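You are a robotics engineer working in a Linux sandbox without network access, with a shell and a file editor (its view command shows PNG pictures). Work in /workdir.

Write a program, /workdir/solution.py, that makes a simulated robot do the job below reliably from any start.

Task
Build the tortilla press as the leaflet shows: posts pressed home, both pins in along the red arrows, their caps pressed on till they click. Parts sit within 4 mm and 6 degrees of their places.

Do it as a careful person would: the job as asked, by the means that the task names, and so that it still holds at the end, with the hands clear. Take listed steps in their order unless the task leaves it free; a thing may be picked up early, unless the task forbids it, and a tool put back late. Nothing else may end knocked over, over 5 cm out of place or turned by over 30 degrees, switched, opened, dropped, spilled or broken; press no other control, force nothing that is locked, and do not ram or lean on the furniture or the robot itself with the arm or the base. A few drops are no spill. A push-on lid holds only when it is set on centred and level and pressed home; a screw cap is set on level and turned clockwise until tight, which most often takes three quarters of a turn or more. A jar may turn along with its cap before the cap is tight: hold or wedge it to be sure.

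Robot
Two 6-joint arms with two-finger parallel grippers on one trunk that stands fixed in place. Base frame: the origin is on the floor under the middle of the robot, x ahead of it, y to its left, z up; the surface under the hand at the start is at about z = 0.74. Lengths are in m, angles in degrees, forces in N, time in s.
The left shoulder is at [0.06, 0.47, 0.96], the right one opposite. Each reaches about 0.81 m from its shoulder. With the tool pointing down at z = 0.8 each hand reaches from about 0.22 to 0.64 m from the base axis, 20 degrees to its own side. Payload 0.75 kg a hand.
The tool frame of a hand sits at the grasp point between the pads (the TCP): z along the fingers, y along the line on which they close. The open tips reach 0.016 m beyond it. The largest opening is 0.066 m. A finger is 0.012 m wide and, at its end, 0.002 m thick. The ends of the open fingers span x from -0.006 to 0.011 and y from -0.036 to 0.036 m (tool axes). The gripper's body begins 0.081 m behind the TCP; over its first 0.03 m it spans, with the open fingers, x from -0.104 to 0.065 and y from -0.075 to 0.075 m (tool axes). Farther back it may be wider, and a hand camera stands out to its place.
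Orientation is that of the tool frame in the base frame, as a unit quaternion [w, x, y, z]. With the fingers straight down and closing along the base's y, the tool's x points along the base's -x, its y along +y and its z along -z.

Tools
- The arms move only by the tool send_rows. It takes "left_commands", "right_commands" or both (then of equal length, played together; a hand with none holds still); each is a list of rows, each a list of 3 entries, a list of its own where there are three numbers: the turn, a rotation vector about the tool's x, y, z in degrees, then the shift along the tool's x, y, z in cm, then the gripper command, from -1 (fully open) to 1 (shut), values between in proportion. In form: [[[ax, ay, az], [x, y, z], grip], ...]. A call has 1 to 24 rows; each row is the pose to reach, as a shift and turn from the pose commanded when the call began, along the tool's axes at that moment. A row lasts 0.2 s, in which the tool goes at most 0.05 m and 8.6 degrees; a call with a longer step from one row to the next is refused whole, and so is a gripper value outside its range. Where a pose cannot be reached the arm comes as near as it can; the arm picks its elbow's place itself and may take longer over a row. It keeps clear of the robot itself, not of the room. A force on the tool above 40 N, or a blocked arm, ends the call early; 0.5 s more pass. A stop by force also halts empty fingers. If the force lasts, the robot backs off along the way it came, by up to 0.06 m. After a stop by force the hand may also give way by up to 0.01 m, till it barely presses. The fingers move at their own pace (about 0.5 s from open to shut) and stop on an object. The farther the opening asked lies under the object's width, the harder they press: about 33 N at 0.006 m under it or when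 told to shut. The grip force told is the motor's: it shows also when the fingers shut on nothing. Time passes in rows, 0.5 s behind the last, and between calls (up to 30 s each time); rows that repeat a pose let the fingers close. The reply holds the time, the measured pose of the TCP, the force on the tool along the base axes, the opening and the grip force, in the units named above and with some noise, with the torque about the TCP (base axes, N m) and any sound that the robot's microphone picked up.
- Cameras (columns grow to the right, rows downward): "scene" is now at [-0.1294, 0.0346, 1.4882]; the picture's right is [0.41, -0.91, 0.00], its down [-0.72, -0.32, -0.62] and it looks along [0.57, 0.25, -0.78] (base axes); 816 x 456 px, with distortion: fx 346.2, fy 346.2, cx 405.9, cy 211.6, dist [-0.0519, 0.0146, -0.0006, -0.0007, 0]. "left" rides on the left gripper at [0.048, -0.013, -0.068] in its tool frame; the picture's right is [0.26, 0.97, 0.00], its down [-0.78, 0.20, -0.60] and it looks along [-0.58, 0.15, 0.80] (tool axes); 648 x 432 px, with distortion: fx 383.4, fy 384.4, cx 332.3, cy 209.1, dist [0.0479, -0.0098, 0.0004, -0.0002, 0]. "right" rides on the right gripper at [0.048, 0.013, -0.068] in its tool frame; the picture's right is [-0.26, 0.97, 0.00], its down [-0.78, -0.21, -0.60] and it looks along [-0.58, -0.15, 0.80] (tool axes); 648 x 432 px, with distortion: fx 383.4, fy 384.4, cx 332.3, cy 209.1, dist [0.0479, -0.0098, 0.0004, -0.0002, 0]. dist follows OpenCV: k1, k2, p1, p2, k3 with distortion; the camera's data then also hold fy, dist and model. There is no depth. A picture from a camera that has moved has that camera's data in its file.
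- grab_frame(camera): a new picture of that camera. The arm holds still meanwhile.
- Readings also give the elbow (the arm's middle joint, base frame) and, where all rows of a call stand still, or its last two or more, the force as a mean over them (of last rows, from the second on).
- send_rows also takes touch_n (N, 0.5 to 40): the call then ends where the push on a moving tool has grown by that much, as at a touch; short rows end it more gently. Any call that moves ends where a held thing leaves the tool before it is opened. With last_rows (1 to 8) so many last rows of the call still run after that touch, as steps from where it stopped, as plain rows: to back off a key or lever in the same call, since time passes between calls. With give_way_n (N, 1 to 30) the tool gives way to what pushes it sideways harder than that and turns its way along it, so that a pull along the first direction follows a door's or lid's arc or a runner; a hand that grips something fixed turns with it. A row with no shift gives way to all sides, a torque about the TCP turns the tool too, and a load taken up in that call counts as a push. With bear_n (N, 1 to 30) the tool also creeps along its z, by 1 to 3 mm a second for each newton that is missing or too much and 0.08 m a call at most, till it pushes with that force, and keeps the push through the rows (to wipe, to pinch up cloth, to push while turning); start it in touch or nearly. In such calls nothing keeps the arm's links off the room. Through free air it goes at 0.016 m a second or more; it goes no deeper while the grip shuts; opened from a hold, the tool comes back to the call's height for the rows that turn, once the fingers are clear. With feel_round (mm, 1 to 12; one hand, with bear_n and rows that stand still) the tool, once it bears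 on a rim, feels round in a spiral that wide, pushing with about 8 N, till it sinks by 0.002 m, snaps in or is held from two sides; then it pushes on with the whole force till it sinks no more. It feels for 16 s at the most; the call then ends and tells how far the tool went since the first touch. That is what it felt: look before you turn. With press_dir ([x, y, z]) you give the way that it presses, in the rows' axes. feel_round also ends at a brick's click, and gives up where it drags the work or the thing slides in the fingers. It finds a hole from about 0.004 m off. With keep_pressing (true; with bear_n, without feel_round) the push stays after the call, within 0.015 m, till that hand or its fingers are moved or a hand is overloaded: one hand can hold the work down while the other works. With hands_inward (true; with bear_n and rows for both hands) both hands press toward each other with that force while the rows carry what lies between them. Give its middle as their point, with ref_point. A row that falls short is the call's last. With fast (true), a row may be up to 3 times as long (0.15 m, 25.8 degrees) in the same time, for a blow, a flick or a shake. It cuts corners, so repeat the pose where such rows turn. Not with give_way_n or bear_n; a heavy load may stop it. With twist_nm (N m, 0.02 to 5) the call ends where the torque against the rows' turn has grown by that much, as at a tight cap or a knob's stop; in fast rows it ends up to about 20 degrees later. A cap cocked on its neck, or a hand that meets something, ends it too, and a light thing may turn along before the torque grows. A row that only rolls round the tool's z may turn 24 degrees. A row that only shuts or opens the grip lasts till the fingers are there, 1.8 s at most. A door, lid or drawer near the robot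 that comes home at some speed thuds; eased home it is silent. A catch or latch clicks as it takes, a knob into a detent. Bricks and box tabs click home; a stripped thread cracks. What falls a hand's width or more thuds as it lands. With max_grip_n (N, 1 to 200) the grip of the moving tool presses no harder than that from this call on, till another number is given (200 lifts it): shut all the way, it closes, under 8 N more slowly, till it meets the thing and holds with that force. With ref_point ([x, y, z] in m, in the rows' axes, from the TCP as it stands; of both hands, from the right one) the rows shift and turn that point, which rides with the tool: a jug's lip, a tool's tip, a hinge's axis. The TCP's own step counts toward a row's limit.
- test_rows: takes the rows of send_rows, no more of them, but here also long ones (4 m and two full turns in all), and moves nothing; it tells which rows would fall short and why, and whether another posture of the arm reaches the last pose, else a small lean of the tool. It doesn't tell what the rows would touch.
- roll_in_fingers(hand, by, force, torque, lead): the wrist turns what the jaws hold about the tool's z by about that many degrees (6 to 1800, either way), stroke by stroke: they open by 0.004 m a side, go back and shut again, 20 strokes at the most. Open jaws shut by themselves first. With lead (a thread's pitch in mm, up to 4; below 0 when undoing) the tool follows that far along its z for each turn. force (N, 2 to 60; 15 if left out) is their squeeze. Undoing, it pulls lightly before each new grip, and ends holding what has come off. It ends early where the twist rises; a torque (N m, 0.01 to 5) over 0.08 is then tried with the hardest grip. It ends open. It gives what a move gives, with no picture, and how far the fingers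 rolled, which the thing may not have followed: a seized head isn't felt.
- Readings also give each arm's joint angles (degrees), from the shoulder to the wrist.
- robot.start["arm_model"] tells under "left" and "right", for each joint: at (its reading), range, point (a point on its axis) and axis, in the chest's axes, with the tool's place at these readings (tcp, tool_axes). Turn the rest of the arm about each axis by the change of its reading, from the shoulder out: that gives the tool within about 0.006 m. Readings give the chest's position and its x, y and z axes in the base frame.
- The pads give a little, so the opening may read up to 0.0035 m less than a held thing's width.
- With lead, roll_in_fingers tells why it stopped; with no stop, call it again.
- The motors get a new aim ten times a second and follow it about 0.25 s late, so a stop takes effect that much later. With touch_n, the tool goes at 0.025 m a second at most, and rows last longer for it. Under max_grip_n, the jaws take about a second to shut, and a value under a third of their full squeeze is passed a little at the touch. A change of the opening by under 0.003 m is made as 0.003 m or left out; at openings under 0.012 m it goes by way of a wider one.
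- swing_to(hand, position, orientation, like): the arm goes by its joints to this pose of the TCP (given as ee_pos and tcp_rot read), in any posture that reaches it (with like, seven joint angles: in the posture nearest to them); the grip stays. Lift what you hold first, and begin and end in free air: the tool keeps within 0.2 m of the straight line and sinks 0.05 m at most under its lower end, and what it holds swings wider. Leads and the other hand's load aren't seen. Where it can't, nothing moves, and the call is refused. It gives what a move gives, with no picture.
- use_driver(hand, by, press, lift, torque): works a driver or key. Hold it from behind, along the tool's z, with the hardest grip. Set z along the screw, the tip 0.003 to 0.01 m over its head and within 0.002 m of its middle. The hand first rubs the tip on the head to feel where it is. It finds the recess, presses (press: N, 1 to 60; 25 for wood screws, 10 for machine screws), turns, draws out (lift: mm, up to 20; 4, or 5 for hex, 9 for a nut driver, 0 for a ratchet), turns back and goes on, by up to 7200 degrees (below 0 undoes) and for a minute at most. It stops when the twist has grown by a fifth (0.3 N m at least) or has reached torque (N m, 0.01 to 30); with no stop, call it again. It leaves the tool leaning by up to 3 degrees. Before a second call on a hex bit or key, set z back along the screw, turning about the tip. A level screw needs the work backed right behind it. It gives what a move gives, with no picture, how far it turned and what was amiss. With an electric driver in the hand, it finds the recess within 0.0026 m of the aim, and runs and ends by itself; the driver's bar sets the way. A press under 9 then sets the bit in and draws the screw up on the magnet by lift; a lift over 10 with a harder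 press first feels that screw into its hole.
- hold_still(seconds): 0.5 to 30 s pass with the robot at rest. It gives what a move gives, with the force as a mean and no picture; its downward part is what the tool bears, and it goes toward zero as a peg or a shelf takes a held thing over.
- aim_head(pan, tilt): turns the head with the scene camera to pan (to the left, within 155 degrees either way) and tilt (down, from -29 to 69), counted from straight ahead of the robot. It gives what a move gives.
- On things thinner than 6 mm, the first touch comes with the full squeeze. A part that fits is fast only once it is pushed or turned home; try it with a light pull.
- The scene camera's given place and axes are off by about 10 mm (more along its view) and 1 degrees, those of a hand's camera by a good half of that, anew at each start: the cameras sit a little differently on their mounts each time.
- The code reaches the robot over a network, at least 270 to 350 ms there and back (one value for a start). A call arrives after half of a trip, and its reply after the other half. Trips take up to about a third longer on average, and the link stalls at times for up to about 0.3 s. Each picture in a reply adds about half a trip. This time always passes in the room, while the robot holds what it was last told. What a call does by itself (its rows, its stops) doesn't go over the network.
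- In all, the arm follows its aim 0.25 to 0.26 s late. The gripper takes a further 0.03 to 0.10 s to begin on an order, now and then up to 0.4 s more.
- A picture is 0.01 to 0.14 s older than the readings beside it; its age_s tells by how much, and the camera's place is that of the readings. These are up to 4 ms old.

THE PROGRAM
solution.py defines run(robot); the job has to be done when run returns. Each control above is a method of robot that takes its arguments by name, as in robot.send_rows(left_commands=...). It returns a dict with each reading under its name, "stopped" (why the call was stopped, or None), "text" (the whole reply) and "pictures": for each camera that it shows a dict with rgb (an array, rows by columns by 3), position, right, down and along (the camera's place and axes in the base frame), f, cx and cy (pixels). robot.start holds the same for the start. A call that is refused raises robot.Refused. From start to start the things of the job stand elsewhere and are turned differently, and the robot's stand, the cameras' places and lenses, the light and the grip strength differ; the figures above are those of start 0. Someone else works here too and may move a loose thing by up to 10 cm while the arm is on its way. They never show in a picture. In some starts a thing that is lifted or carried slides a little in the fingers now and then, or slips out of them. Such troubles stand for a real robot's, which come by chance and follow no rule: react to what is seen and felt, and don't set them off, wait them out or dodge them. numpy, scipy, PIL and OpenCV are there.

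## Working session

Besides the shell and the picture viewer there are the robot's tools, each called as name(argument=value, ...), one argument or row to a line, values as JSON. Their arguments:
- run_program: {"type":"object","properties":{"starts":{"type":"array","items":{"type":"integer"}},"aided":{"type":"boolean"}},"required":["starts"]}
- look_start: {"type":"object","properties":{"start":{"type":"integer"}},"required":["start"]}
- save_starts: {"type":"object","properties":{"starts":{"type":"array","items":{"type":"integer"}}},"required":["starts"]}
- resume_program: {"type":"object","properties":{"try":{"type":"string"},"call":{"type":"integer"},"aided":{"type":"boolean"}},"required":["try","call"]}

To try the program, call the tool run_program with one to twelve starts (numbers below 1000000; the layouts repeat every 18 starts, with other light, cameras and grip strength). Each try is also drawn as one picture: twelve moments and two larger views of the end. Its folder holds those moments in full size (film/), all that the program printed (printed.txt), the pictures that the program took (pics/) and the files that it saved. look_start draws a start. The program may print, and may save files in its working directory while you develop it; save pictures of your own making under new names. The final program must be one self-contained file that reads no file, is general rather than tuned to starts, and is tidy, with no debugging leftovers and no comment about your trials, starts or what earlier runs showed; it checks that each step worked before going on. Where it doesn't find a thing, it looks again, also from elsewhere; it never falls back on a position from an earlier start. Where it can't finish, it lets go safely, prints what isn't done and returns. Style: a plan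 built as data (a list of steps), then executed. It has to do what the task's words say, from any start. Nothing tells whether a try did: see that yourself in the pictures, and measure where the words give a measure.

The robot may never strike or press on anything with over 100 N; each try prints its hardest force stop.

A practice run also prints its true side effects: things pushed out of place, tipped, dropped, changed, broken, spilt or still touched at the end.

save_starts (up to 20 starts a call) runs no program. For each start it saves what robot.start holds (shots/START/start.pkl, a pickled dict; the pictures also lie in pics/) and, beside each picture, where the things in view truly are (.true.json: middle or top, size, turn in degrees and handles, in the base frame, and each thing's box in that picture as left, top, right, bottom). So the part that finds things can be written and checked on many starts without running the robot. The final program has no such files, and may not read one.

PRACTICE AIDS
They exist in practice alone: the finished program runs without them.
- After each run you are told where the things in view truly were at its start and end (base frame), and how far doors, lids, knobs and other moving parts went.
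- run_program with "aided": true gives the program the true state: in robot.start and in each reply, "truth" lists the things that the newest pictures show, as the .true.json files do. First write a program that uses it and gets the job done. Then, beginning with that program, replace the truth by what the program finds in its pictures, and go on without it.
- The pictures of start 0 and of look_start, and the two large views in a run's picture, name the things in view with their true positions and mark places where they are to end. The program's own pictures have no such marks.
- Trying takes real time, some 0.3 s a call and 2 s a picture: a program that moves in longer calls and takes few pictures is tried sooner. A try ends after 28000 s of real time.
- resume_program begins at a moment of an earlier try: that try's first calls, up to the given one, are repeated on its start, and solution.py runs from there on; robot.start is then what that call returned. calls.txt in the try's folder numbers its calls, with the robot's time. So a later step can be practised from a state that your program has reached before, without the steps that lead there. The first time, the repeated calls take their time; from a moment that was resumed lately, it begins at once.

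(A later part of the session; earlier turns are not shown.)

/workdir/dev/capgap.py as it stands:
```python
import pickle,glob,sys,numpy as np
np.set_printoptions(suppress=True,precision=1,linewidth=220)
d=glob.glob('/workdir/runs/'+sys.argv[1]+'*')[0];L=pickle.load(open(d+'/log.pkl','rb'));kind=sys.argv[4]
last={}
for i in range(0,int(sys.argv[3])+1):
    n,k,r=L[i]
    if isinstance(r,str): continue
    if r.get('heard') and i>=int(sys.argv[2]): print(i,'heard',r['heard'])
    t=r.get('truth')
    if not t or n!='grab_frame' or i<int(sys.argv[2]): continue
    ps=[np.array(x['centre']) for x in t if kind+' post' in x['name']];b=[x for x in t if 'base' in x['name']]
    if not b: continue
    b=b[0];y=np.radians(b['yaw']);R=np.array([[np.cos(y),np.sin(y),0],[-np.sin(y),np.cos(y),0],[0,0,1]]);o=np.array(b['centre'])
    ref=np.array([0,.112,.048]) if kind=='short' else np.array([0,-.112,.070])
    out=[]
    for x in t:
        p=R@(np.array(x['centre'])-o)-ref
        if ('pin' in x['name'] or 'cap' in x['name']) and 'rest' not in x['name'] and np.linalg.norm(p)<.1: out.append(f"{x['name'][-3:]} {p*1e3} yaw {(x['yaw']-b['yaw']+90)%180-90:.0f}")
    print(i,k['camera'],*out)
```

```bash
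cd /workdir; cat src/i_plan.py
```

```text
from h_look import *

# ---------------------------------------------------------------- choosing grasps and postures

TIP = 0.0158
ROUND_PARTS = ('pin', 'cap')
WEIGHT = {'plate': 5.0, 'lever': 1.0, 'pin': 0.65}


class Place(NamedTuple):
    """Where a part belongs on the base: it goes in along a way, for a stroke, led by a point of its own."""
    kind: str
    goal: np.ndarray
    way: np.ndarray
    stroke: float
    lead: tuple


class Grasps(NamedTuple):
    """Tool poses in a part's frame, with the width between the pads and a cost for each."""
    poses: np.ndarray
    widths: np.ndarray
    costs: np.ndarray

    def only(self, index):
        return Grasps(*(field[np.atleast_1d(index)] for field in self))


def pinches(point, closing, angles, depth, width, cost=0.0):
    """Grasps about a point, closing along an axis of the part, with the fingertips that far past the point."""
    angles, rolls = grid(angles, [0, 180])
    across = {'x': Rz(-90), 'y': Rz(0), 'z': Rx(90)}[closing]
    poses = pose(None, point) @ across @ Ry(angles) @ Rz(rolls) @ shift(-PAD[0], 0, depth - TIP)
    return Grasps(poses, np.full(len(poses), width), np.full(len(poses), cost))


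def joined(*sets):
    return Grasps(*map(np.concatenate, zip(*sets)))


def prods(face, azimuths):
    """Tool poses with the shut fingertips just off a face, whose z points into the part."""
    azimuths, tilts = grid(azimuths, [-30, -15, 0, 15, 30, 45])
    poses = face @ Rz(azimuths) @ shift(z=-0.001 - 0.005 * np.sin(np.radians(abs(tilts)))) @ Ry(tilts) @ shift(-PAD[0], 0, -TIP)
    return Grasps(poses, np.zeros(len(poses)), ((tilts - 10) / 30) ** 2)


def post_grasps(kind, width):
    top, around = POST_HEIGHT[kind], np.arange(0, 360, 15)
    return joined(pinches((0, 0, top - 0.018), 'y', around, 0.006, width),
                  pinches((0, 0, top - 0.028), 'y', around, 0.006, width, 0.2),
                  pinches((0, 0, 0.008), 'y', np.r_[0:121:15, 240:360:15], 0.006, width, 0.2),
                  pinches((0, 0, top - 0.029), 'x', around, 0.007, 0.02, 0.3))


GRASPS = {
    'short post': post_grasps('short post', 0.036),
    'tall post': post_grasps('tall post', 0.032),
    'plate': pinches((0, 0.006, 0.0305), 'x', np.arange(130, 231, 10), 0.007, 0.036),
    'lever': joined(*[pinches((0, y, 0.011), closing, np.r_[-45:46:15, 135:226:15] + turned, 0.007, width, cost)
                      for y, cost in ((0.117, 0), (0.085, 0.6), (0.149, 0.6))
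                      for closing, width, turned in (('x', 0.036, 0), ('z', 0.022, 90))]),
    'pin': joined(pinches((-0.008, 0, 0), 'y', np.arange(90, 181, 15), 0.005, 2 * KNOB),
                  pinches((0.044, 0, 0), 'y', np.arange(135, 226, 15), 0.005, 0.0098)),
    'cap': joined(pinches((0.011, 0, 0), 'y', [165, 180, 195], 0.004, 2 * KNOB),
                  pinches((0.011, 0, 0.002), 'y', [135, 150, 210, 225, 240, 255], 0.0045, 2 * KNOB),
                  pinches((0.013, 0, 0), 'y', [270], 0.005, 2 * KNOB)),
}
PRODS = {'pin': prods(shift(-HEAD) @ Ry(90), [0]), 'cap': prods(shift(CAP) @ Ry(-90), [0]),
         **{kind: prods(shift(z=top) @ Ry(180), np.arange(0, 360, 30)) for kind, top in POST_HEIGHT.items()}}
SPINS = Rx(np.arange(0, 360, 15))
SAME = {'pin': SPINS, 'cap': SPINS, 'plate': Rx([0]), 'lever': np.array([Rx(0), shift(z=0.022) @ Ry(180)]),
        'short post': Rz([0, 180]), 'tall post': Rz([0, 180])}
OPEN_BY, LET_GO_BY = 0.016, 0.010


def likest(kind, T, model):
    """Of the frames that describe a symmetric part at T, the one nearest to a model."""
    if kind in ROUND_PARTS:
        M = inv(T) @ model
        return T @ Rx(np.degrees(np.arctan2(M[2, 1] - M[1, 2], M[1, 1] + M[2, 2])))
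    return min(T @ SAME.get(kind, Rx([0])), key=lambda frame: gap(frame, model)[1])


def nearest_goal(place, T):
    return likest(place.kind, place.goal, T)


def slant(grasps, place):
    """What it costs to push a pin or a cap with the fingers askew to it. A pin goes in by its head, and best in view."""
    if place.kind not in ROUND_PARTS:
        return 0.0
    cost = 1.2 * (1 - grasps.poses[:, :3, 2] @ place.way)
    if place.kind == 'cap':
        return cost
    return np.where(move(grasps.poses, PAD)[:, 0] > 0.005, np.inf, cost + 0.5 * (grasps.poses[:, 0, 0] > 0.3))


def pressing(place, T):
    """What it costs to press a post home with the tool at T: that means aiming lower, and the robot won't aim into its trunk."""
    if 'post' not in place.kind:
        return 0.0
    lower = shift(z=-np.array([0.02, 0.035, 0.055]))[:, None] @ T.reshape(-1, 4, 4)
    room = clearance([(lower.reshape(-1, 4, 4), hand(0.036))], [(np.eye(4), TRUNK)], False)
    return 2.0 * (room < 0.003).reshape(3, *T.shape[:-2]).sum(0)


def strain(q):
    """How awkward postures are: near a joint's end, stretched out, or with the wrist straight."""
    margin = np.minimum(q - LOWEST, HIGHEST - q)
    cost = 2 * np.sum(np.clip(1 - margin / 16, 0, None) ** 2, -1)
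    cost += (np.clip(60 - q[..., 2], 0, None) / 25) ** 2 + (np.clip(28 - abs(q[..., 4]), 0, None) / 14) ** 2
    return np.where((margin > 0.5).all(-1), cost, np.inf)


def pick_stops(T):
    """The tool's way to a grasp at T: hovering, close by, there, shut and lifted."""
    return np.stack([shift(z=0.03) @ T @ shift(z=-0.035), T @ shift(z=-0.022), T, T, shift(z=0.04) @ T])


def place_stops(T, way, stroke):
    """The tool's way to set a part in with the tool at T: hovering, entering, home and drawn back."""
    entering = pose(None, -(stroke + 0.003) * way) @ T
    return np.stack([pose(None, 0.025 * Z - 0.015 * way) @ entering, entering, T, T @ shift(z=-0.03)])


class Choice(NamedTuple):
    """For each of some grasps: the cost, the first posture, and which of the part's equivalent frames it is meant for."""
    costs: np.ndarray
    postures: np.ndarray
    frames: np.ndarray


class Planner(Looker):
    """Works out how a part gets from where it is into a hand that can set it in its place."""

    def rough(self, side, stops):
        """Cost of paths of tool poses by the arm's postures alone, and those postures, for both bends of the wrist."""
        q = np.stack([joints_for(side, stops, flip) for flip in (1, -1)], 1)
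        cost = strain(q - self.world.offsets[side]).max(0) + 0.25 * norm((q[0] - PARKED) * SWEEP, axis=-1)
        return np.where(np.isfinite(cost) & (abs(np.diff(q, axis=0)).max((0, -1), initial=0) < 45), cost, np.inf), q

    def rate(self, side, stops, openings, obstacles, extra=0.0, most=400):
        """Cost of paths of tool poses, all things considered, and the posture at the start of each."""
        costs, q = self.rough(side, stops)
        openings = np.broadcast_to(np.round(openings, 3), stops.shape[:2])
        low = (hand(0.03).skin @ stops[..., 2, :3, None] + stops[..., 2, 3, None, None]).min((0, 2, 3)) < TABLE - 0.003
        costs = np.where(low, np.inf, costs + extra)
        flips, paths = np.unravel_index(np.argsort(costs, None)[:min(most, np.isfinite(costs).sum())], costs.shape)
        crowding = np.zeros(len(paths))
        for k in reversed(range(len(stops))):
            for opening in np.unique(openings[k, paths]):
                some = np.flatnonzero((openings[k, paths] == opening) & np.isfinite(crowding))
                if len(some):
                    bodies = arm_bodies(side, q[k, flips[some], paths[some]], opening)
                    above = clearance(bodies, [])
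                    room = np.minimum(clearance(bodies, obstacles, False) - 0.008 * (k == 0 and len(stops) > 1),
                                      clearance([(bodies[0][0], BULK)], obstacles) - 0.009)
                    crowded = np.where((room < 0.001) | (above < 0.001), np.inf, 1.5 * np.clip(1 - room / 0.012, 0, None) ** 2)
                    crowding[some] = np.maximum(crowding[some], crowded)
        total = np.full(costs.shape, np.inf)
        total[flips, paths] = costs[flips, paths] + crowding
        return total.min(0), q[0, total.argmin(0), range(total.shape[1])]

    def choose(self, side, frames, grasps, stops, openings, obstacles, extra=0.0):
        """Rates each grasp on each of a part's equivalent frames and keeps the best frame for each."""
        count = len(grasps.poses)
        paths = stops((frames[:, None] @ grasps.poses).reshape(-1, 4, 4))
        costs, q = self.rate(side, paths, np.tile(grasps.widths + np.array(openings)[:, None], len(frames)), obstacles,
                             np.broadcast_to(grasps.costs + extra, (len(frames), count)).ravel())
        best = costs.reshape(-1, count).argmin(0)
        return Choice(costs[best * count + range(count)], q[best * count + range(count)], best)

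    def around(self, name):
        """The obstacles to plan with: the arms make way, and the part itself is meant to be touched."""
        return self.bodies([name, *SIDES])

    def picks(self, side, name, grasps, T=None):
        T, kind = self.world.at(name) if T is None else T, KIT[name]
        frames = T @ (SPINS if kind in ROUND_PARTS else Rx([0]))
        if kind in ROUND_PARTS:
            frames = frames @ Rx(-np.degrees(np.arctan2(T[2, 1], T[2, 2])))
        tilt = angle((T @ grasps.poses)[:, :3, 2], -Z) * (kind in ('plate', 'lever'))
        choice = self.choose(side, frames, grasps, pick_stops, [OPEN_BY] * 3 + [0, 0], self.around(name), (tilt / 50) ** 2)
        return choice._replace(frames=frames[choice.frames])

    def placings(self, side, name, grasps, place):
        base = self.world.at('base')
        way, frames = base[:3, :3] @ place.way, base @ place.goal @ SAME[place.kind]
        if place.kind in ROUND_PARTS:
            frames = pose(None, -0.004 * way) @ frames
        choice = self.choose(side, frames, grasps, lambda T: place_stops(T, way, place.stroke), [0, 0, LET_GO_BY, LET_GO_BY],
                             self.around(name), slant(grasps, place) + pressing(place, frames[:, None] @ grasps.poses))
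        return choice._replace(frames=SAME[place.kind][choice.frames])

    def holding(self, side):
        """The grasp that a hand has now, in each of the part's equivalent frames."""
        name = self.world.held(side)
        poses = inv(self.world.local[name] @ (Rx([0]) if KIT[name] in ROUND_PARTS else SAME[KIT[name]]))
        return Grasps(poses, np.full(len(poses), self.arms[side].opening), np.zeros(len(poses)))

    def inside_edge(self, points):
        """How far points lie inside the table's edge."""
        return np.minimum(points[..., :2] - self.table[0], self.table[1] - points[..., :2]).min(-1)

    def free_spots(self, name, keep_off=()):
        """Poses in which a part could be set down on the table, well clear of all else."""
        kind = KIT[name]
        shape = SHAPES[kind]
        x, y, yaw = grid(np.arange(0.27, 0.62, 0.04), np.arange(-0.48, 0.49, 0.04), np.arange(0, 360, 30))
        spots = shift(x, y, TABLE) @ Rz(yaw) @ RESTS[kind][1 if kind == 'cap' else 0]
        spots = spots[self.inside_edge(move(spots, shape.points)).min(1) > 0.025]
        spots = spots[self.rng.permutation(len(spots))[:900]]
        return spots[clearance([(spots, shape)], self.around(name) + list(keep_off), False) > (0.014 if kind == 'plate' else 0.028)]

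    def by_table(self, name, starts, ends, keep_off=()):
        """The cheapest way of setting a part down for another grasp: cost, giver, its grasp, the spot and the posture."""
        spots, grasps, kind = self.free_spots(name, keep_off), GRASPS[KIT[name]], KIT[name]
        if not len(spots):
            return (np.inf,)
        rest = RESTS[kind][1 if kind == 'cap' else 0]

        def cheapest(side, grasps, costs):
            """For each spot, roughly the least cost over the grasps that keep off the table."""
            above = clearance([(shift(z=TABLE) @ rest @ grasps.poses, hand(0.04))], []) > 0.001
            index = np.flatnonzero(above & np.isfinite(costs))
            index = index[np.argsort(costs[index])[:24]]
            T = (spots[:, None] @ grasps.poses[index]).reshape(1, -1, 4, 4)
            return (self.rough(side, T)[0].min(0).reshape(len(spots), -1) + costs[index]).min(1, initial=np.inf)

        giving = np.array([cheapest(side, *start) for side, start in starts.items()])
        total = giving.min(0) + np.min([cheapest(side, grasps, costs) for side, costs in ends.items()], 0)
        best = (np.inf,)
        for tried, i in enumerate(np.argsort(total + 0.3 * self.rng.random(len(spots)))[:40]):
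            if total[i] < best[0] - 0.3 and (tried < 8 or best[0] > 6):
                giver = list(starts)[giving[:, i].argmin()]
                held, costs = starts[giver]
                down = self.setting_down(giver, name, held, spots[i], costs)
                up = min((self.picks(side, name, grasps, spots[i]).costs + after).min() for side, after in ends.items())
                k = down.costs.argmin()
                if down.costs[k] + up < best[0]:
                    best = (down.costs[k] + up, giver, k, spots[i], down.postures[k])
        return best

    def setting_down(self, side, name, grasps, spot, extra=0.0):
        return self.choose(side, spot[None], grasps, lambda T: place_stops(T, -Z, 0.005), [0, 0, LET_GO_BY, LET_GO_BY],
                           self.around(name), extra)

    def by_air(self, name, giver, held, costs, after):
        """The cheapest way of passing a part to the other hand: cost, the giver's grasp and posture, the taker's."""
        kind, taker, rng, count = KIT[name], OTHER[giver], self.rng, 250
        grasps, obstacles = GRASPS[kind], self.around(name)
        wanted = np.flatnonzero(np.isfinite(after))
        wanted = wanted[np.argsort(after[wanted])[:24]]
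        spin, wanted = grid(np.arange(0, 360, 30) if kind in ROUND_PARTS else [0], wanted)
        taking = Rx(spin) @ grasps.poses[wanted]
        where = shift(rng.uniform(0.33, 0.45, count), rng.uniform(-0.12, 0.12, count), rng.uniform(0.87, 0.94, count))
        tools = where @ Rz(SIDES[giver] * rng.uniform(20, 130, count)) @ Ry(rng.uniform(80, 180, count)) @ Rz(rng.uniform(0, 360, count))
        giving, giver_q = self.rate(giver, np.stack([tools, tools @ shift(z=-0.05)]), 0.05, obstacles, most=2 * count)
        usable, best, rated = np.flatnonzero(np.isfinite(giving)), (np.inf,), 0
        for g in np.argsort(costs)[:40]:
            if not costs[g] < best[0] or not len(wanted) or not len(usable) or rated > 7:
                break
            own, room = hand(held.widths[g] + LET_GO_BY), np.zeros(len(taking))
            for width in np.unique(grasps.widths[wanted]):
                some = grasps.widths[wanted] == width
                room[some] = np.min([clearance([(taking[some] @ shift(z=-back), hand(width + OPEN_BY))],
                                               [(held.poses[g] @ shift(z=-away), own)], False)
                                     for back, away in ((0, 0), (0.012, 0), (0.03, 0), (0, 0.015))], 0)
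            fits = np.flatnonzero(room > 0.0025)
            parts = tools[usable] @ inv(held.poses[g])
            T = (parts[:, None] @ taking[fits]).reshape(-1, 4, 4)
            extra = (giving[usable, None] + after[wanted[fits]] + 2 * np.clip(1 - room[fits] / 0.02, 0, None) ** 2).ravel()
            if not len(T):
                continue
            rated += 1
            total, q = self.rate(taker, np.stack([T @ shift(z=-0.06), T]), 0.05, obstacles, extra + costs[g], 40)
            for i in np.argsort(total)[:min(12, np.isfinite(total).sum())]:
                a, t = usable[i // len(fits)], fits[i % len(fits)]
                arms = clearance(arm_bodies(taker, q[i][None], 0.05), arm_bodies(giver, giver_q[a], 0.05), False)[0]
                carried = clearance([(parts[[i // len(fits)]], SHAPES[kind])], obstacles)[0]
                if arms > 0.02 and carried > 0.025:
                    if total[i] < best[0]:
                        best = (total[i], g, giver_q[a], Rx(spin[t]), grasps.only(wanted[t]), q[i])
                    break
        return best
```

```bash
cd /workdir; W=190 dev/lg 013_start76 526 700 'unseen|route|picks|settle|take_view|scene.*True|post.*True' | grep -v '< push' | cut -c1-170 | head -90; ls runs/013_start76*/ | head -20
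```

```text
#526 > regrip pin 2 pin[-39. 112. 65.] (left) False
#526 > close_on left pin 2 G[-17. 0. 7. 0. 105. 0.] [28. 47. 89. 105. 56. -138.]
#528 > confirm left pin 2
#530 > confirm left pin 2
#531 left base: True seen 70 sh 0.98 su 0 [0.1 -0.2 0.1 -0. -0.1 0.] err [0.1 -3.5 -0.1]
#531 left pin 2: True seen 56 sh 0.85 su 3 [3.7 0.1 -0.1 0. -0.3 -0.1] err [0. -6.5 0.3]
#533 > back_off left 0.038
#536 PRINT plate cap: the fingers did not close squarely on the pin
#536 > recover
#536 > let_go right base
#537 > back_off right 0.0306
#540 > begin cap[41. 112. 65.] (right)
#540 > take_stock
#543 > regrip cap 2 cap[41. 112. 65.] (right) 1
#543 > close_on right cap 2 G[35. 0. -12. 0. -60. 0.] [19. 39. 92. 81. 55. -143.]
#545 > confirm right cap 2
#546 right cap 2: True seen 27 sh 1.00 su 1 [1.4 0.2 0.5 -0. 0. -0.] err [-0.7 -6.1 0.6]
#547 > confirm right cap 2
#548 right base: True seen 39 sh 0.99 su 0 [0.2 0.1 -0.2 -0. -0.2 0.1] err [0.1 -3.4 -0.1]
#548 right cap 2: True seen 71 sh 1.00 su 0 [0.5 0.1 0.2 0. -0.2 -0.2] err [-0.7 -6.2 0.6]
#550 < hold right p [507.9 -112.4 816.2] F [2.1, 0.8, -0.3] op 0.0 off [0. -0. 0.3 -0. 0.2 0.] 
#552 > regrip pin 2 pin[-39. 112. 65.] (left) True
#552 > close_on left pin 2 G[-30. 0. 9. 0. 105. 0.] [27. 46. 91. 105. 57. -139.]
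#555 > confirm left pin 2
#557 > confirm left pin 2
#558 left base: True seen 52 sh 0.97 su 0 [0.1 -0.2 -0.2 0.1 -0.2 0.] err [0. -3.4 -0.1]
#558 left pin 2: True seen 69 sh 0.78 su 2 [-1.7 0.3 -0.8 -0. 0.1 -0.1] err [-0.1 -5.3 0.5]
#560 < hold left p [496.9 35.3 814.4] F [2.5, -0.4, -2.3] op 0.0 off [0.7 0. 0.8 0. 0.3 -0.] 
#561 < advance (0 2) met 0.0 out -0.5 aside 1.9 deg 0.1 [0.5 1.4 0.9 0. -0.1 0.1] left p [495.8 34.9 815.3] F [2.3, 2.0, -2.1] op 0.0 
#561 > enter right cap 2 cap[41. 112. 65.] (right left)
#562 < advance (0.002) met 0.0 out 2.1 aside 0.3 deg 0.2 [2.1 0.3 0.1 0. -0.2 -0.] right p [507.2 -112.3 815.9] F [0.7, -0.6, -0.7] op 0.0 
#568 STOPPED stopped in row 6 (right hand): the arm was blocked (hand on something outside); the commanded pose is now the measured one
#569 STOPPED stopped in row 6 (right hand): the arm was blocked (hand on something outside); the commanded pose is now the measured one
#570 PRINT plate cap: the cap did not click
#570 > recover
#570 > let_go left base
#571 > back_off left 0.01
#574 > let_go right base
#575 > back_off right 0.01
#578 > begin cap[41. 112. 65.] (right)
#578 > take_stock
#581 > regrip cap 2 cap[41. 112. 65.] (right) 0
#581 > close_on right cap 2 G[18. -0. 12. -156. -0. 90.] [20. 44. 81. 72. 62. -119.]
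#583 > confirm right cap 2
#584 right cap 2: True seen 24 sh 1.00 su 2 [1.7 -1.1 -0.8 -0. -0. -0.1] err [-0.1 -5.3 0.6]
#585 > confirm right cap 2
#586 right base: True seen 69 sh 1.00 su 2 [0.6 0.7 -0. 0.1 -0. 0.1] err [0.1 -2.6 -0.1]
#586 right cap 2: True seen 89 sh 1.00 su 2 [-0. -0.6 -0. 0.1 -0. -0.5] err [-0.5 -4.8 0.5]
#588 < hold right p [508.4 -94. 816.5] F [-0.3, -0.7, -0.8] op 0.021 off [0.4 -0. -0.1 -0. -0.1 0.] 
#590 > regrip pin 2 pin[-39. 112. 65.] (left) False
#590 > close_on left pin 2 G[-15. 0. 10. 0. 120. 0.] [34. 38. 95. 101. 35. -147.]
#593 > confirm left pin 2
#595 > confirm left pin 2
#596 left base: True seen 29 sh 1.00 su 0 [0.4 0.4 0.2 -0.1 -0. -0.2] err [0. -2.7 -0.1]
#596 left pin 2: True seen 57 sh 0.89 su 3 [2.8 -1.2 -1.6 0. -0.4 0.4] err [2.6 -6.8 -0.4]
#600 < hold left p [495.7 19.2 812.5] F [-1.8, 1.7, 0.0] op 0.0206 off [-1.7 -0. 0.8 -0. -0.1 0.] 
#601 < advance (0 2) met -0.0 out -0.7 aside 1.6 deg 0.2 [0.7 1.1 -0.7 -0. 0. 0.2] left p [495.2 19.7 812.5] F [2.6, -1.5, -1.8] op 0.0206 
#601 > enter right cap 2 cap[41. 112. 65.] (right left)
#602 < advance (0.002) met -0.0 out 0.8 aside 1.0 deg 0.1 [0.8 0.5 0.8 0. 0.1 0.] right p [508.8 -94.4 817.5] F [3.9, 1.4, -1.2] op 0.021 
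#608 STOPPED stopped in row 6 (right hand): the arm was blocked; the commanded pose is now the measured one
#609 STOPPED stopped in row 6 (right hand): the arm was blocked; the commanded pose is now the measured one
#610 PRINT plate cap: the cap did not click
#610 > recover
#610 > let_go left base
#611 > back_off left 0.0306
#614 > let_go right base
#615 > back_off right 0.031
#618 > begin cap[41. 112. 65.] (right)
#618 > take_stock
#621 > regrip cap 2 cap[41. 112. 65.] (right) 1
#621 > close_on right cap 2 G[35. 0. -12. 0. -60. 0.] [19. 39. 93. 82. 55. -144.]
#623 > confirm right cap 2
#624 right cap 2: False seen 32 sh 0.02 su 0 [0. -0.1 0. 0. 0. 0.] err [-2.5 9.5 20.7]
#624 PRINT plate cap: the cap is not where it was
#624 > recover
#624 > begin cap[41. 112. 65.] (right)
#624 > take_stock
#626 > take_stock
#627 > seek cap 2
#630 find right cap 2 True True sh 0.66 [504.2 -117.2 813.6 46.2 81. -46.] err [-6.8 -21.2 19.6]
#630 > centre_base 0.4737
#630 < best_slide 1.38 
#630 < best_slide 1.38 
#630 > slide_base [..] right G[-31. -112. 97. 178. 0. -23.] [60. 22. 92. 11. 54. -42.]
#630 > stand_aside left
#630 > close_on right base G[-31. -112. 97. 178. 0. -23.] [60. 22. 92. 11. 54. -42.]
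#632 > confirm right base
#633 right base: True seen 30 sh 1.00 su 1 [0.7 0.5 -0.2 0.1 -0.1 -0.] err [-0. -2.8 -0.1]
#634 > confirm right base
#635 right base: True seen 57 sh 0.98 su 0 [0.4 -0.1 0. -0. 0. -0.2] err [-0. -2.9 -0.1]
calls.txt
film
film.png
log.pkl
log.txt
pics
printed.txt
solution.py
start.pkl
state00_0.pkl
state01_20.pkl
state02_51.pkl
state03_106.pkl
state04_192.pkl
state05_259.pkl
state06_305.pkl
state07_358.pkl
state08_419.pkl
v0004.jpg
v0006.jpg
```

```bash
cd /workdir; cat runs/01[123]_*/printed.txt | sed -E 's/^#[0-9]+ //; s/[0-9.-]+ mm/N mm/g' | sort | uniq -c | sort -rn | head -50; cat src/f_world.py
```

```text
     23 The press is built.
     18 look the press over: the plate pin had to be pushed home
     15 plate cap: the cap did not click
     13 second short post: there is no way to get a good hold of the short post
      9 second short post: the short post is N mm short of its place and N mm aside
      9 lever cap: the cap did not click
      9 first tall post: the tall post is N mm short of its place and N mm aside
      7 second tall post: there is no way to pick up the tall post
      7 lever cap: there is no way to pick up the cap
      6 look the press over: the lever pin is not seen in its place
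      5 plate: there is no way to get a good hold of the plate
      4 second short post: the short post slipped out of the right hand
      4 look the press over: the plate pin is not seen in its place
      3 plate: the plate slipped out of the left hand
      3 first short post: there is no way to get a good hold of the short post
      3 first short post: the short post lies otherwise than expected
      3 Not done: look the press over
      2 second tall post: the tall post slipped out of the right hand
      2 plate: the arm did not get to its posture: stopped in row 4 (left hand): the arm was blocked; the commanded pose is now the measured one
      2 look the press over: the lever cap is not seen in its place
      2 lever: the lever slipped out of the left hand
      2 first short post: the short post slipped out of the right hand
      2 bring the base within reach: the base lies otherwise than expected
      2 Not done: second short post, first tall post, second tall post, plate, plate pin, plate cap, lever, lever pin, lever cap, look the press over
      1 second tall post: the tall post lies otherwise than expected
      1 second tall post: the tall post is N mm short of its place and N mm aside
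      1 second short post: there is no way to pick up the short post
      1 plate: the plate is N mm short of its place and N mm aside
      1 plate: the arm was stopped: stopped (left hand): the arm was blocked; the commanded pose is now the measured one
      1 plate pin: the pin slipped out of the right hand
      1 plate cap: there is no way to take hold of the pin on the base
      1 plate cap: the place for the cap is out of reach
      1 plate cap: the fingers did not close squarely on the pin
      1 plate cap: the cap is not where it was
      1 look the press over: the second short post is not seen in its place
      1 look the press over: the pin is not where it was
      1 look the press over: the lever pin had to be pushed home
      1 lever: the lever does not go in
      1 lever pin: the pin slipped out of the right hand
      1 first tall post: the tall post slipped out of the right hand
      1 bring the base within reach: there is no room to set the short post aside
      1 bring the base within reach: the tall post slipped out of the left hand
      1 bring the base within reach: the tall post is not where it was
      1 bring the base within reach: the short post did not come along
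      1 Not done: second tall post, plate, plate pin, plate cap, lever, lever pin, lever cap, look the press over
      1 Not done: plate, plate pin, plate cap, lever, lever pin, lever cap, look the press over
      1 Not done: plate cap, lever, lever pin, lever cap, look the press over
      1 Not done: lever cap, look the press over
from e_find import *

# ---------------------------------------------------------------- what is where

FLEX = spread(0.8, 0.2)
EDGE_NOISE = spread(0.15, 0.15)


class World:
    """A Kalman filter over the arms' joint errors, the cameras' mounts and the poses of the things.

    Everything is a frame on a parent: the room (None), a hand, the head or another thing.
    A part that sits in a hole or socket has its slack noted: how far it can shift there."""

    def __init__(self):
        self.slots, self.local, self.parent, self.kind, self.slack = {}, {}, {}, {}, {}
        self.cov = np.zeros((0, 0))
        self.q, self.offsets, self.head = {}, {}, np.eye(4)
        for side in SIDES:
            self._slot(side + ' joints', np.diag(np.radians([1.2, 0.8, 0.8, 2.5, 2.5, 2.5]) ** 2))
            self.offsets[side] = np.zeros(6)
            self.put(side, np.eye(4), FLEX)

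    def _slot(self, name, cov):
        if name not in self.slots:
            self.slots[name] = slice(len(self.cov), len(self.cov) + 6)
            self.cov = np.pad(self.cov, (0, 6))
        i = self.slots[name]
        self.cov[i], self.cov[:, i] = 0, 0
        self.cov[i, i] = cov

    def put(self, name, T, cov, parent=None, kind=None):
        self._slot(name, cov)
        self.local[name], self.parent[name] = T, parent
        self.slack.pop(name, None)
        if kind:
            self.kind[name] = kind

    def forget(self, name):
        self.attach(name, None)
        self.kind.pop(name, None)
        self.slack.pop(name, None)

    def riders(self, name):
        return [other for other in self.kind if self.parent[other] == name]

    def reframe(self, name, S):
        """Describes a symmetric thing by another of its equivalent frames."""
        F = np.eye(len(self.cov))
        F[self.slots[name], self.slots[name]] = adjoint(inv(S))
        self.cov, self.local[name] = F @ self.cov @ F.T, self.local[name] @ S

    def shape(self, name):
        return SHAPES[self.kind[name]]

    def whole(self, name, kind):
        """The shape of a thing with all that rides on it."""
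        riders = [(self.local[rider], self.shape(rider)) for rider in self.riders(name)]
        return combined([(np.eye(4), SHAPES[kind])] + riders) if riders else SHAPES[kind]

    def read(self, side, q):
        """Takes an arm's joint readings; what was known of its flex fades as it moves."""
        i, keep = self.slots[side], np.exp(-norm(q - self.q.get(side, q)) / 60)
        self.cov[i] *= keep
        self.cov[:, i] *= keep
        self.cov[i, i] += (1 - keep ** 2) * FLEX
        self.local[side], self.q[side] = twist(keep * twist_of(self.local[side])), q

    def frame(self, name):
        """A frame's pose in the room, and how it depends on the filter's state."""
        J = np.zeros((6, len(self.cov)))
        if name is None or name == 'head':
            return self.head if name else np.eye(4), J
        if name in SIDES:
            q = self.q[name] + self.offsets[name]
            T, J[:, self.slots[name + ' joints']] = tool_at(name, q), jacobian(name, q)
        else:
            T, J = self.frame(self.parent[name])
        J = adjoint(inv(self.local[name])) @ J
        J[:, self.slots[name]] += np.eye(6)
        return T @ self.local[name], J

    def at(self, name, seen_from=None):
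        return inv(self.frame(seen_from)[0]) @ self.frame(name)[0]

    def relative(self, name, seen_from):
        (A, Ja), (B, Jb) = self.frame(seen_from), self.frame(name)
        T = inv(A) @ B
        return T, Jb - adjoint(inv(T)) @ Ja

    def doubt(self, name, seen_from=None):
        J = self.relative(name, seen_from)[1]
        return J @ self.cov @ J.T

    def attach(self, name, parent):
        T, J = self.relative(name, parent)
        F = np.eye(len(self.cov))
        F[self.slots[name]] = J
        self.cov = F @ self.cov @ F.T
        self.local[name], self.parent[name] = T, parent

    def loosen(self, name, cov):
        self.cov[self.slots[name], self.slots[name]] += cov

    def learn(self, name, seen_from, T, info, pull=np.zeros(6), noise=np.zeros((6, 6))):
        """Takes in that a frame lies at T from another, with the given information matrix."""
        expected, J = self.relative(name, seen_from)
        soften = inv(np.eye(6) + info @ noise)
        pull, info = soften @ (info @ twist_of(inv(expected) @ T) + pull), soften @ info
        gain = self.cov @ J.T @ inv(np.eye(6) + info @ J @ self.cov @ J.T)
        step = gain @ pull
        self.cov -= gain @ info @ J @ self.cov
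        self.cov = (self.cov + self.cov.T) / 2
        for side in SIDES:
            self.offsets[side] = self.offsets[side] + np.degrees(step[self.slots[side + ' joints']])
        for key in self.local:
            self.local[key] = self.local[key] @ twist(step[self.slots[key]])

    def held(self, side):
        return next(iter(self.riders(side)), None)

    def joints(self, side):
        return self.q[side] + self.offsets[side]


def level(T, mm, degrees, up_mm=0.0, tilt=0.0, pivot=(0, 0, 0)):
    """Covariance, in its own axes, of a thing at T that may have slid and turned on a level surface."""
    A = adjoint(pose(T[:3, :3].T, pivot))
    return A @ spread(np.array([mm, mm, up_mm]), np.array([tilt, tilt, degrees])) @ A.T
```

```bash
cd /workdir; cat src/h_look.py
```

```text
from g_rig import *

# ---------------------------------------------------------------- looking

KIT = {'base': 'base', 'plate': 'plate', 'lever': 'lever', 'rest': 'rest',
       **{name: kind for name, (kind, _) in ON_REST.items()},
       **{f'{kind} {i}': kind for kind in ('tall post', 'short post') for i in (1, 2)}}
LEAFLET = Shape().loft([ring(x, 0.2, -0.215, 0.215, z) for x, z in ((-0.012, 0), (0.115, 0.275))], STEEL, 0.03).done()
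FLAT = ('base', 'rest')
PAD = np.array([0.0047, 0, 0.009])


def in_fingers(T, mm, degrees):
    """Covariance, in its own axes, of a thing at T in the tool's frame that may have slid between the pads."""
    A = adjoint(inv(T) @ pose(None, PAD))
    return A @ spread(mm * np.array([1, 0.15, 1]), degrees * np.array([0.2, 1, 0.2])) @ A.T


class Looker(Rig):
    """Keeps track of where things are."""

    def __init__(self, robot):
        super().__init__(robot)
        self.tables, self.table = {}, None
        for side, arm in self.arms.items():
            picture = Picture(robot.start['pictures'][side])
            self.tables[side], arm.mount = picture.table, inv(tool_at(side, self.world.q[side])) @ picture.told
        self.start_afresh()

    def start_afresh(self):
        """Forgets all but where the hand cameras sit, which the fingertips in their first pictures tell."""
        readings, self.world = self.world.q, World()
        world = self.world
        world.q = readings
        world.put('scene camera', np.eye(4), spread(np.array([7, 7, 12]), 0.8), 'head')
        for side, arm in self.arms.items():
            camera = side + ' camera'
            world.put(camera, arm.mount, spread(np.array([4, 4, 6]), 0.4), side)
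            fit = locate(Picture(self.robot.start['pictures'][side]), finger_shape(self.robot.start[side + '_opening']),
                         inv(arm.mount), world.doubt(side, camera), (), self.rng)
            if fit.share > 0.5:
                world.learn(side, camera, fit.T, fit.info, fit.pull, spread(0.1, 0.1))

    def snap(self, camera):
        picture = Picture(self.call('grab_frame', camera=camera)['pictures'][camera], self.tables.get(camera))
        self.tables[camera], picture.camera = picture.table, camera + ' camera'
        if camera == 'scene':
            self.world.head = picture.told
        else:
            self.world.read(camera, pinned(camera, self.world.q[camera], picture.told @ inv(self.arms[camera].mount), 0.03))
            self.mask_fingers(picture, camera)
        return picture

    def mask_fingers(self, picture, side):
        for corners in hand(self.arms[side].opening).corners[:6]:
            picture.paint(picture.hidden, move(self.world.at(side, side + ' camera'), corners), 1)
        return picture

    def in_view(self, camera, but):
        """All that could stand in a camera's way, in its frame."""
        view, own = inv(self.world.at(camera)), camera.split()[0]
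        bodies = self.bodies([*but, own])
        held = self.world.held(own)
        if held and held not in but:
            bodies.append((self.world.at(held), self.world.shape(held)))
        return [(view @ T, shape) for T, shape in bodies]

    def screens(self, camera, *but):
        return [solid for T, shape in self.in_view(camera, but) for solid in solids_at(shape.solids, T)]

    def may_have_moved(self, name):
        """How far a thing may have got since it was last seen, short of being taken away."""
        world = self.world
        if name in world.slack:
            return world.slack[name]
        if world.parent[name] in SIDES:
            return in_fingers(world.local[name], 6, 12)
        tipping = float(name not in FLAT)
        return level(world.at(name), 6, 4, tipping, tipping, world.shape(name).middle)

    def spot(self, picture, name, stays=False):
        """Looks for a thing about where it should be: True if it is there, False if not, None if out of view."""
        world, camera, moved = self.world, picture.camera, self.may_have_moved(name)
        T, cov = world.at(name, camera), world.doubt(name, camera) + spread(0.4, 0.3)
        fit = picture.fits[name] = locate(picture, world.shape(name), T, cov, self.screens(camera, name), self.rng)
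        if fit.seen < 14:
            return None
        if (fit.share < 0.8 or fit.surprise > 15) and moved.any() and not stays:
            whole, screens = world.whole(name, KIT[name]), self.screens(camera, name, *world.riders(name))
            stayed = Fit(picture, whole, fit.T, T, cov, screens) if world.riders(name) else fit
            other = locate(picture, whole, T, cov + moved, screens, self.rng)
            convincing = other.merit > stayed.merit + 3 + 0.07 * other.seen * (stayed.share > 0.55)
            least_share, least_seen = (0.72, 130) if name in FLAT else (0.64, 24)
            if convincing and other.share > least_share and other.seen > least_seen and other.surprise < 40:
                fit = picture.fits[name] = other
                world.loosen(name, moved)
        if fit.share < 0.55 or fit.surprise > 40:
            return False
        world.learn(name, camera, fit.T, fit.info, fit.pull, EDGE_NOISE)
        return True

    def look(self, camera, *names):
        picture = self.snap(camera)
        return {name: self.spot(picture, name) for name in names}

    # -- finding

    def explained(self, picture, but):
        """The material that each pixel should show, going by all that is known."""
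        canvas = np.full(picture.hidden.shape, BLUE, np.uint8)
        for T, shape in sorted(self.in_view(picture.camera, but), key=lambda body: -norm(move(body[0], body[1].middle))):
            for corners, stuff in zip(shape.corners, shape.stuffs):
                picture.paint(canvas, move(T, corners), stuff if shape in SHAPES.values() else UNKNOWN, 2)
            for corners in shape.marks:
                picture.paint(canvas, move(T, corners), UNKNOWN, 1)
        return np.where(picture.hidden > 0, UNKNOWN, canvas)

    def surfaces(self, raised, but):
        """Where a part may lie, as pairs of a height and a mask on the map."""
        (x0, y0), (x1, y1) = self.table
        surfaces = [(TABLE, (MAP_X > x0 - 0.08) & (MAP_X < x1) & (MAP_Y > y0) & (MAP_Y < y1))]
        for name, top in (('base', DECK), ('plate', 0.02), ('rest', 0.004)):
            if raised and name in self.world.kind and name != but:
                T, size = self.world.at(name), self.world.shape(name).corners[0].max(0)
                on = move(inv(T), np.stack([MAP_X, MAP_Y, 0 * MAP_X], -1))
                surfaces.append((T[2, 3] + top, (abs(on[..., :2]) < size[:2] + 0.03).all(-1)))
        return [surface for surface in surfaces if surface[1].any()]

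    def find(self, picture, name, thorough=False):
        """Searches a whole picture for a part, lying the usual way on the table or, if thorough, in any way."""
        world, camera, kind = self.world, picture.camera, KIT[name]
        shape, view, riders = world.whole(name, kind), inv(world.at(camera)), world.riders(name)
        before = world.at(name) if name in world.slots else None
        explained, doubt = self.explained(picture, [name, *riders]), np.sqrt(np.diag(world.doubt(camera)))
        tipping = thorough and name not in FLAT
        seen = [sighting for height, allowed in self.surfaces(tipping, name) for rest in RESTS[kind][:None if thorough else 1]
                for sighting in sightings(picture, view, explained, allowed, kind, rest, height)]
        if thorough and before is not None:
            seen.append((0.5, before))
        if thorough and 'rest' in world.kind:
            seen += [(0.7, world.at('rest') @ T) for other, T in ON_REST.values() if other == kind
                     and all(gap(world.at(n), world.at('rest') @ T)[0] > 0.01 for n in world.kind if n != name)]
        screens, best, best_merit = self.screens(camera, name, *riders), None, -np.inf
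        for score, T in sorted(seen, key=lambda sighting: -sighting[0])[:24]:
            cov = level(T, 5, 5 if shape.radius > 0.02 else 12, 1 + 1000 * doubt[2], 0.5 + np.degrees(doubt[3]) + 3 * tipping, shape.middle)
            fit = locate(picture, shape, view @ T, cov, screens, self.rng)
            merit = fit.merit + score * min(fit.seen, 150) * 0.6
            if before is not None and shape.radius > 0.1:
                merit -= gap(before, T)[1] / 10
            if fit.share > 0.6 and fit.seen > min(330 * shape.radius, 24) and merit > best_merit:
                best, best_merit = (fit, T, cov), merit
        if best:
            fit, T, cov = best
            world.put(name, T, level(T, 30, 20, 0.5 + 1.5 * tipping, 0.15 + 3 * tipping, shape.middle), None, kind)
            world.learn(name, camera, fit.T, fit.info + inv(4 * cov), fit.pull, EDGE_NOISE)
            picture.fits[name] = fit
        return bool(best)

    def map_room(self, picture):
        view = inv(self.world.at('scene camera'))
        self.table = (_, y0), (x1, y1) = table_top(picture, view)
        foot = leaflet_foot(picture, view, self.table)
        y0, y1 = min(y0, -0.62), max(y1, 0.555)
        walls = [(0, x1, y1 + 0.01, y1 + 0.2), (0, x1, y0 - 0.2, y0), (x1, x1 + 0.2, y0, y1)]
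        self.fixtures = [(np.eye(4), TRUNK)] + [(foot, LEAFLET)] * (foot is not None)
        self.fixtures += [(np.eye(4), Shape().loft([ring(*wall, z) for z in (TABLE, 1.4)], BLACK, 0.2).done()) for wall in walls]

    def find_kit(self, picture):
        """Searches the scene picture for all parts that aren't known yet."""
        for name in KIT:
            if name in self.world.kind:
                continue
            if name in ON_REST:
                if 'rest' in self.world.kind:
                    self.world.put(name, ON_REST[name][1], spread(np.array([2, 0.5, 0.4]), 0.5), 'rest', KIT[name])
            else:
                self.find(picture, name)

    def take_stock(self):
        """Checks in a scene picture that the loose things are where they were, and searches for those that aren't."""
        world = self.world
        self.park()
        picture = self.snap('scene')
        for name in KIT:
            if name not in world.kind or world.parent[name] in (None, 'rest') and self.spot(picture, name) is False:
                found = name not in ON_REST and self.find(picture, name) or self.find(picture, name, True)
                if name == 'base' and not found:
                    self.seek(name)

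    def find_missing(self):
        for name in KIT:
            if name not in self.world.kind:
                self.take_stock()
            if name not in self.world.kind:
                self.seek(name)

    def seek(self, name):
        """Searches for a part with the hand cameras, all over the table."""
        world, (x0, _) = self.world, self.table[0]
        points = [np.array([x, y, TABLE]) for x in (x0 + 0.03, x0 + 0.28, x0 + 0.45) for y in (-0.1, 0.1, -0.36, 0.36)]
        last = world.at(name)[:3, 3] if name in world.slots else np.array([0.1, 0, TABLE])
        for point in sorted(points, key=lambda point: norm(point - last)):
            side = 'left' if point[1] > 0 else 'right'
            self.park(OTHER[side])
            q = self.viewpoints(side, point, (0.3, 0.36), 140)
            if len(q) and not world.held(side):
                self.set_grip(side, WIDEST)
                self.go(side, q[0])
                picture = self.snap(side)
                if name not in ON_REST and self.find(picture, name) or self.find(picture, name, True):
                    return
        raise Trouble(f'the {KIT[name]} is nowhere to be seen')

    # -- where to look from

    def viewpoints(self, side, point, distances, lowest=105, keep_off=()):
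        """Postures in which the hand's camera looks at a point, the easier ones first."""
        world, rng, n = self.world, self.rng, 2000
        eye = pose(None, point) @ Rz(rng.uniform(-180, 180, n)) @ Ry(rng.uniform(lowest, 180, n)) @ Rz(rng.uniform(-180, 180, n))
        T = eye @ shift(z=-rng.choice(distances, n)) @ Rx(rng.uniform(-12, 3, n)) @ inv(world.local[side + ' camera'])
        q = np.vstack([joints_for(side, T, flip) for flip in (1, -1)])
        read = q - world.offsets[side]
        q = q[((read > LOWEST + 4) & (read < HIGHEST - 4)).all(1) & (abs(q[:, 4]) > 12)]
        q = q[np.argsort(norm((q - world.joints(side)) * SWEEP, axis=1) + rng.uniform(0, 0.8, len(q)))[:300]]
        return q[clearance(self.moving(side, q), self.bodies([side]) + list(keep_off)) > 0.032] if len(q) else q

    def take_view(self, side, point, groups, distances=(0.15, 0.2, 0.26), keep_off=(), known=spread(4, 3)):
        """Brings the hand's camera to where it adds most to what is known of how groups of things lie near a point."""
        world, camera = self.world, side + ' camera'
        postures = self.viewpoints(side, point, distances, keep_off=keep_off)[:24 * len(groups)]
        lens = self.mask_fingers(Picture(self.robot.start['pictures'][side]), side)
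        screens = {name: solids_at(self.screens(camera, name), world.at(camera)) for group in groups for name in group}

        def doubt(q):
            view, noise = inv(tool_at(side, q) @ world.local[camera]), 0
            for group in groups:
                info = inv(spread(10, 8))
                for name in group:
                    T = world.at(name)
                    edges = Edges(lens, world.shape(name), view @ T, solids_at(screens[name], view), pitch=6)
                    seen, A = lens.index(edges.uv)[1], adjoint(inv(T) @ pose(None, point))
                    info = info + A.T @ edges.tell(0.4 * seen * (seen.sum() > 10))[0] @ A
                noise = noise + inv(info)
            cov = inv(inv(known) + inv(noise))
            return np.sqrt(np.trace(cov[:3, :3]) + 0.05 ** 2 * np.trace(cov[3:, 3:])) * (1 + 0.25 * norm((q - world.joints(side)) * SWEEP))

        for q in sorted(postures, key=doubt)[:3]:
            try:
                self.go(side, q)
                return True
            except NoWay:
                continue
        return False

    # -- the first look

    def survey(self):
        """Finds the kit and learns from it how the cameras sit and how far off the arms' readings are."""
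        self.park()
        self.call('aim_head', pan=0, tilt=53)
        self.start_afresh()
        world, first = self.world, self.snap('scene')
        self.map_room(first)
        self.find_kit(first)
        if 'base' not in world.kind:
            raise Trouble('the base is not in view')
        big = [name for name in world.kind if name not in ON_REST]
        before = {name: world.at(name, 'scene camera') for name in big}
        for side in SIDES:
            for offset in ((-0.13, 0, 0.03), (0.1, 0, 0.03), (-0.08, -SIDES[side] * 0.2, 0)):
                if self.take_view(side, world.at('base')[:3, 3] + offset, [['base']], (0.25, 0.3)):
                    if self.look(side, *big)['base'] is False:
                        raise Trouble('the base is not where it was')
            self.park(side)
        last = self.snap('scene')
        for name, T in before.items():
            a, b = (locate(picture, SHAPES[KIT[name]], T, level(world.at(name), 2, 2, 0.1, 0.1), self.screens('scene camera', name), self.rng)
                    for picture in (first, last))
            if b.share < a.share - 0.25 or gap(a.T, b.T)[0] > 0.003:
                raise Trouble(f'the {KIT[name]} was moved while the cameras were being lined up on it')
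        self.map_room(last)
        for name in KIT:
            if name not in world.kind:
                self.seek(name)
                self.find_kit(last)
```

```bash
cd /workdir; W=200 dev/lg 013_start76 602 616 'zzz' | cut -c1-200; python3 dev/capgap.py 013_start76 596 626 short; echo; cat runs/013_start56*/printed.txt
```

```text
#602 < advance (0.002) met -0.0 out 0.8 aside 1.0 deg 0.1 [0.8 0.5 0.8 0. 0.1 0.] right p [508.8 -94.4 817.5] F [3.9, 1.4, -1.2] op 0.021 
#603 < push [1. -8. -0.] right p [508.7 -93.9 817.5] F [3.5, -6.8, -2.2] op 0.021 | [-1. 8. 0.] left p [494.8 19.4 812.6] F [1.1, 8.1, -0.9] op 0.0206 
#604 < push [1. -14. -0.] right p [508.7 -93.8 817.6] F [6.0, -14.6, -2.0] op 0.021 | [-1. 14. 0.] left p [494.8 19.4 812.6] F [1.1, 15.5, -2.0] op 0.0206 
#605 < push [2. -20. -0.] right p [508.7 -93.6 817.7] F [7.4, -19.5, -1.8] op 0.021 | [-2. 20. 0.] left p [494.8 19.6 812.6] F [-0.1, 21.1, -1.7] op 0.0206 
#606 < push [3. -26. -0.] right p [508.7 -93.6 817.7] F [6.7, -23.3, -1.2] op 0.021 | [-3. 26. 0.] left p [494.7 19.5 812.7] F [-0.1, 25.3, -2.5] op 0.0206 
#607 < push [3. -32. -0.] right p [508.9 -93.6 818.] F [0.3, -29.3, -1.8] op 0.021 | [-3. 32. 0.] left p [494.8 19.3 812.9] F [-2.6, 29.2, -3.8] op 0.0206 
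#608 STOPPED stopped in row 6 (right hand): the arm was blocked; the commanded pose is now the measured one
#608 < push [4. -38. -0.] right p [509. -94.3 818.4] F [-0.8, 0.2, -1.4] op 0.021 | [-4. 38. 0.] left p [494.8 18.9 812.9] F [1.4, 0.3, -0.3] op 0.0206 
#609 STOPPED stopped in row 6 (right hand): the arm was blocked; the commanded pose is now the measured one
#609 < push [5. -44. -0.] right p [509. -94. 818.3] F [0.4, 1.4, -3.5] op 0.021 | [-5. 44. 0.] left p [495. 18.8 812.8] F [-1.0, 0.8, -0.3] op 0.0206 
#610 < push [0. 0. 0.] right p [508.6 -94.1 817.7] F [3.6, 1.1, 0.7] op 0.021 | [0. 0. 0.] left p [495.1 19.1 812.6] F [1.3, -1.7, -0.8] op 0.0206 
#610 PRINT plate cap: the cap did not click
#610 > recover
#610 > let_go left base
#611 < push [0. 0. 0.] left p [495. 19.2 812.4] F [3.8, -3.5, 0.7] op 0.0206 
#611 > back_off left 0.0306
#614 > let_go right base
#615 < push [0. 0. 0.] right p [508.5 -94.3 816.4] F [0.9, -0.4, 1.3] op 0.021 
#615 > back_off right 0.031
596 left pin [-0.4 -0.1  0. ] yaw 88 cap [51.  -0.4  1. ] yaw -90
621 scene pin [-2.3 -0.1 -1. ] yaw -90 cap [ 64.2   0.9 -21. ] yaw -16
624 right pin [-2.3 -0.1 -1. ] yaw -90 cap [ 64.2   0.9 -21. ] yaw -16
626 scene pin [-2.3 -0.1 -1. ] yaw -90 cap [ 64.2   0.9 -21. ] yaw -16

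#188 second short post: the short post is 1.2 mm short of its place and 0.2 mm aside
#301 first tall post: the tall post is 1.6 mm short of its place and 0.2 mm aside
#533 plate cap: the cap did not click
#574 plate cap: the cap did not click
#613 plate cap: the cap did not click
#654 plate cap: the cap did not click
#848 lever cap: there is no way to pick up the cap
#849 lever cap: there is no way to pick up the cap
#850 lever cap: there is no way to pick up the cap
#851 lever cap: there is no way to pick up the cap
#852 lever cap: there is no way to pick up the cap
#853 lever cap: there is no way to pick up the cap
#854 lever cap: there is no way to pick up the cap
#854 Not done: lever cap, look the press over
```

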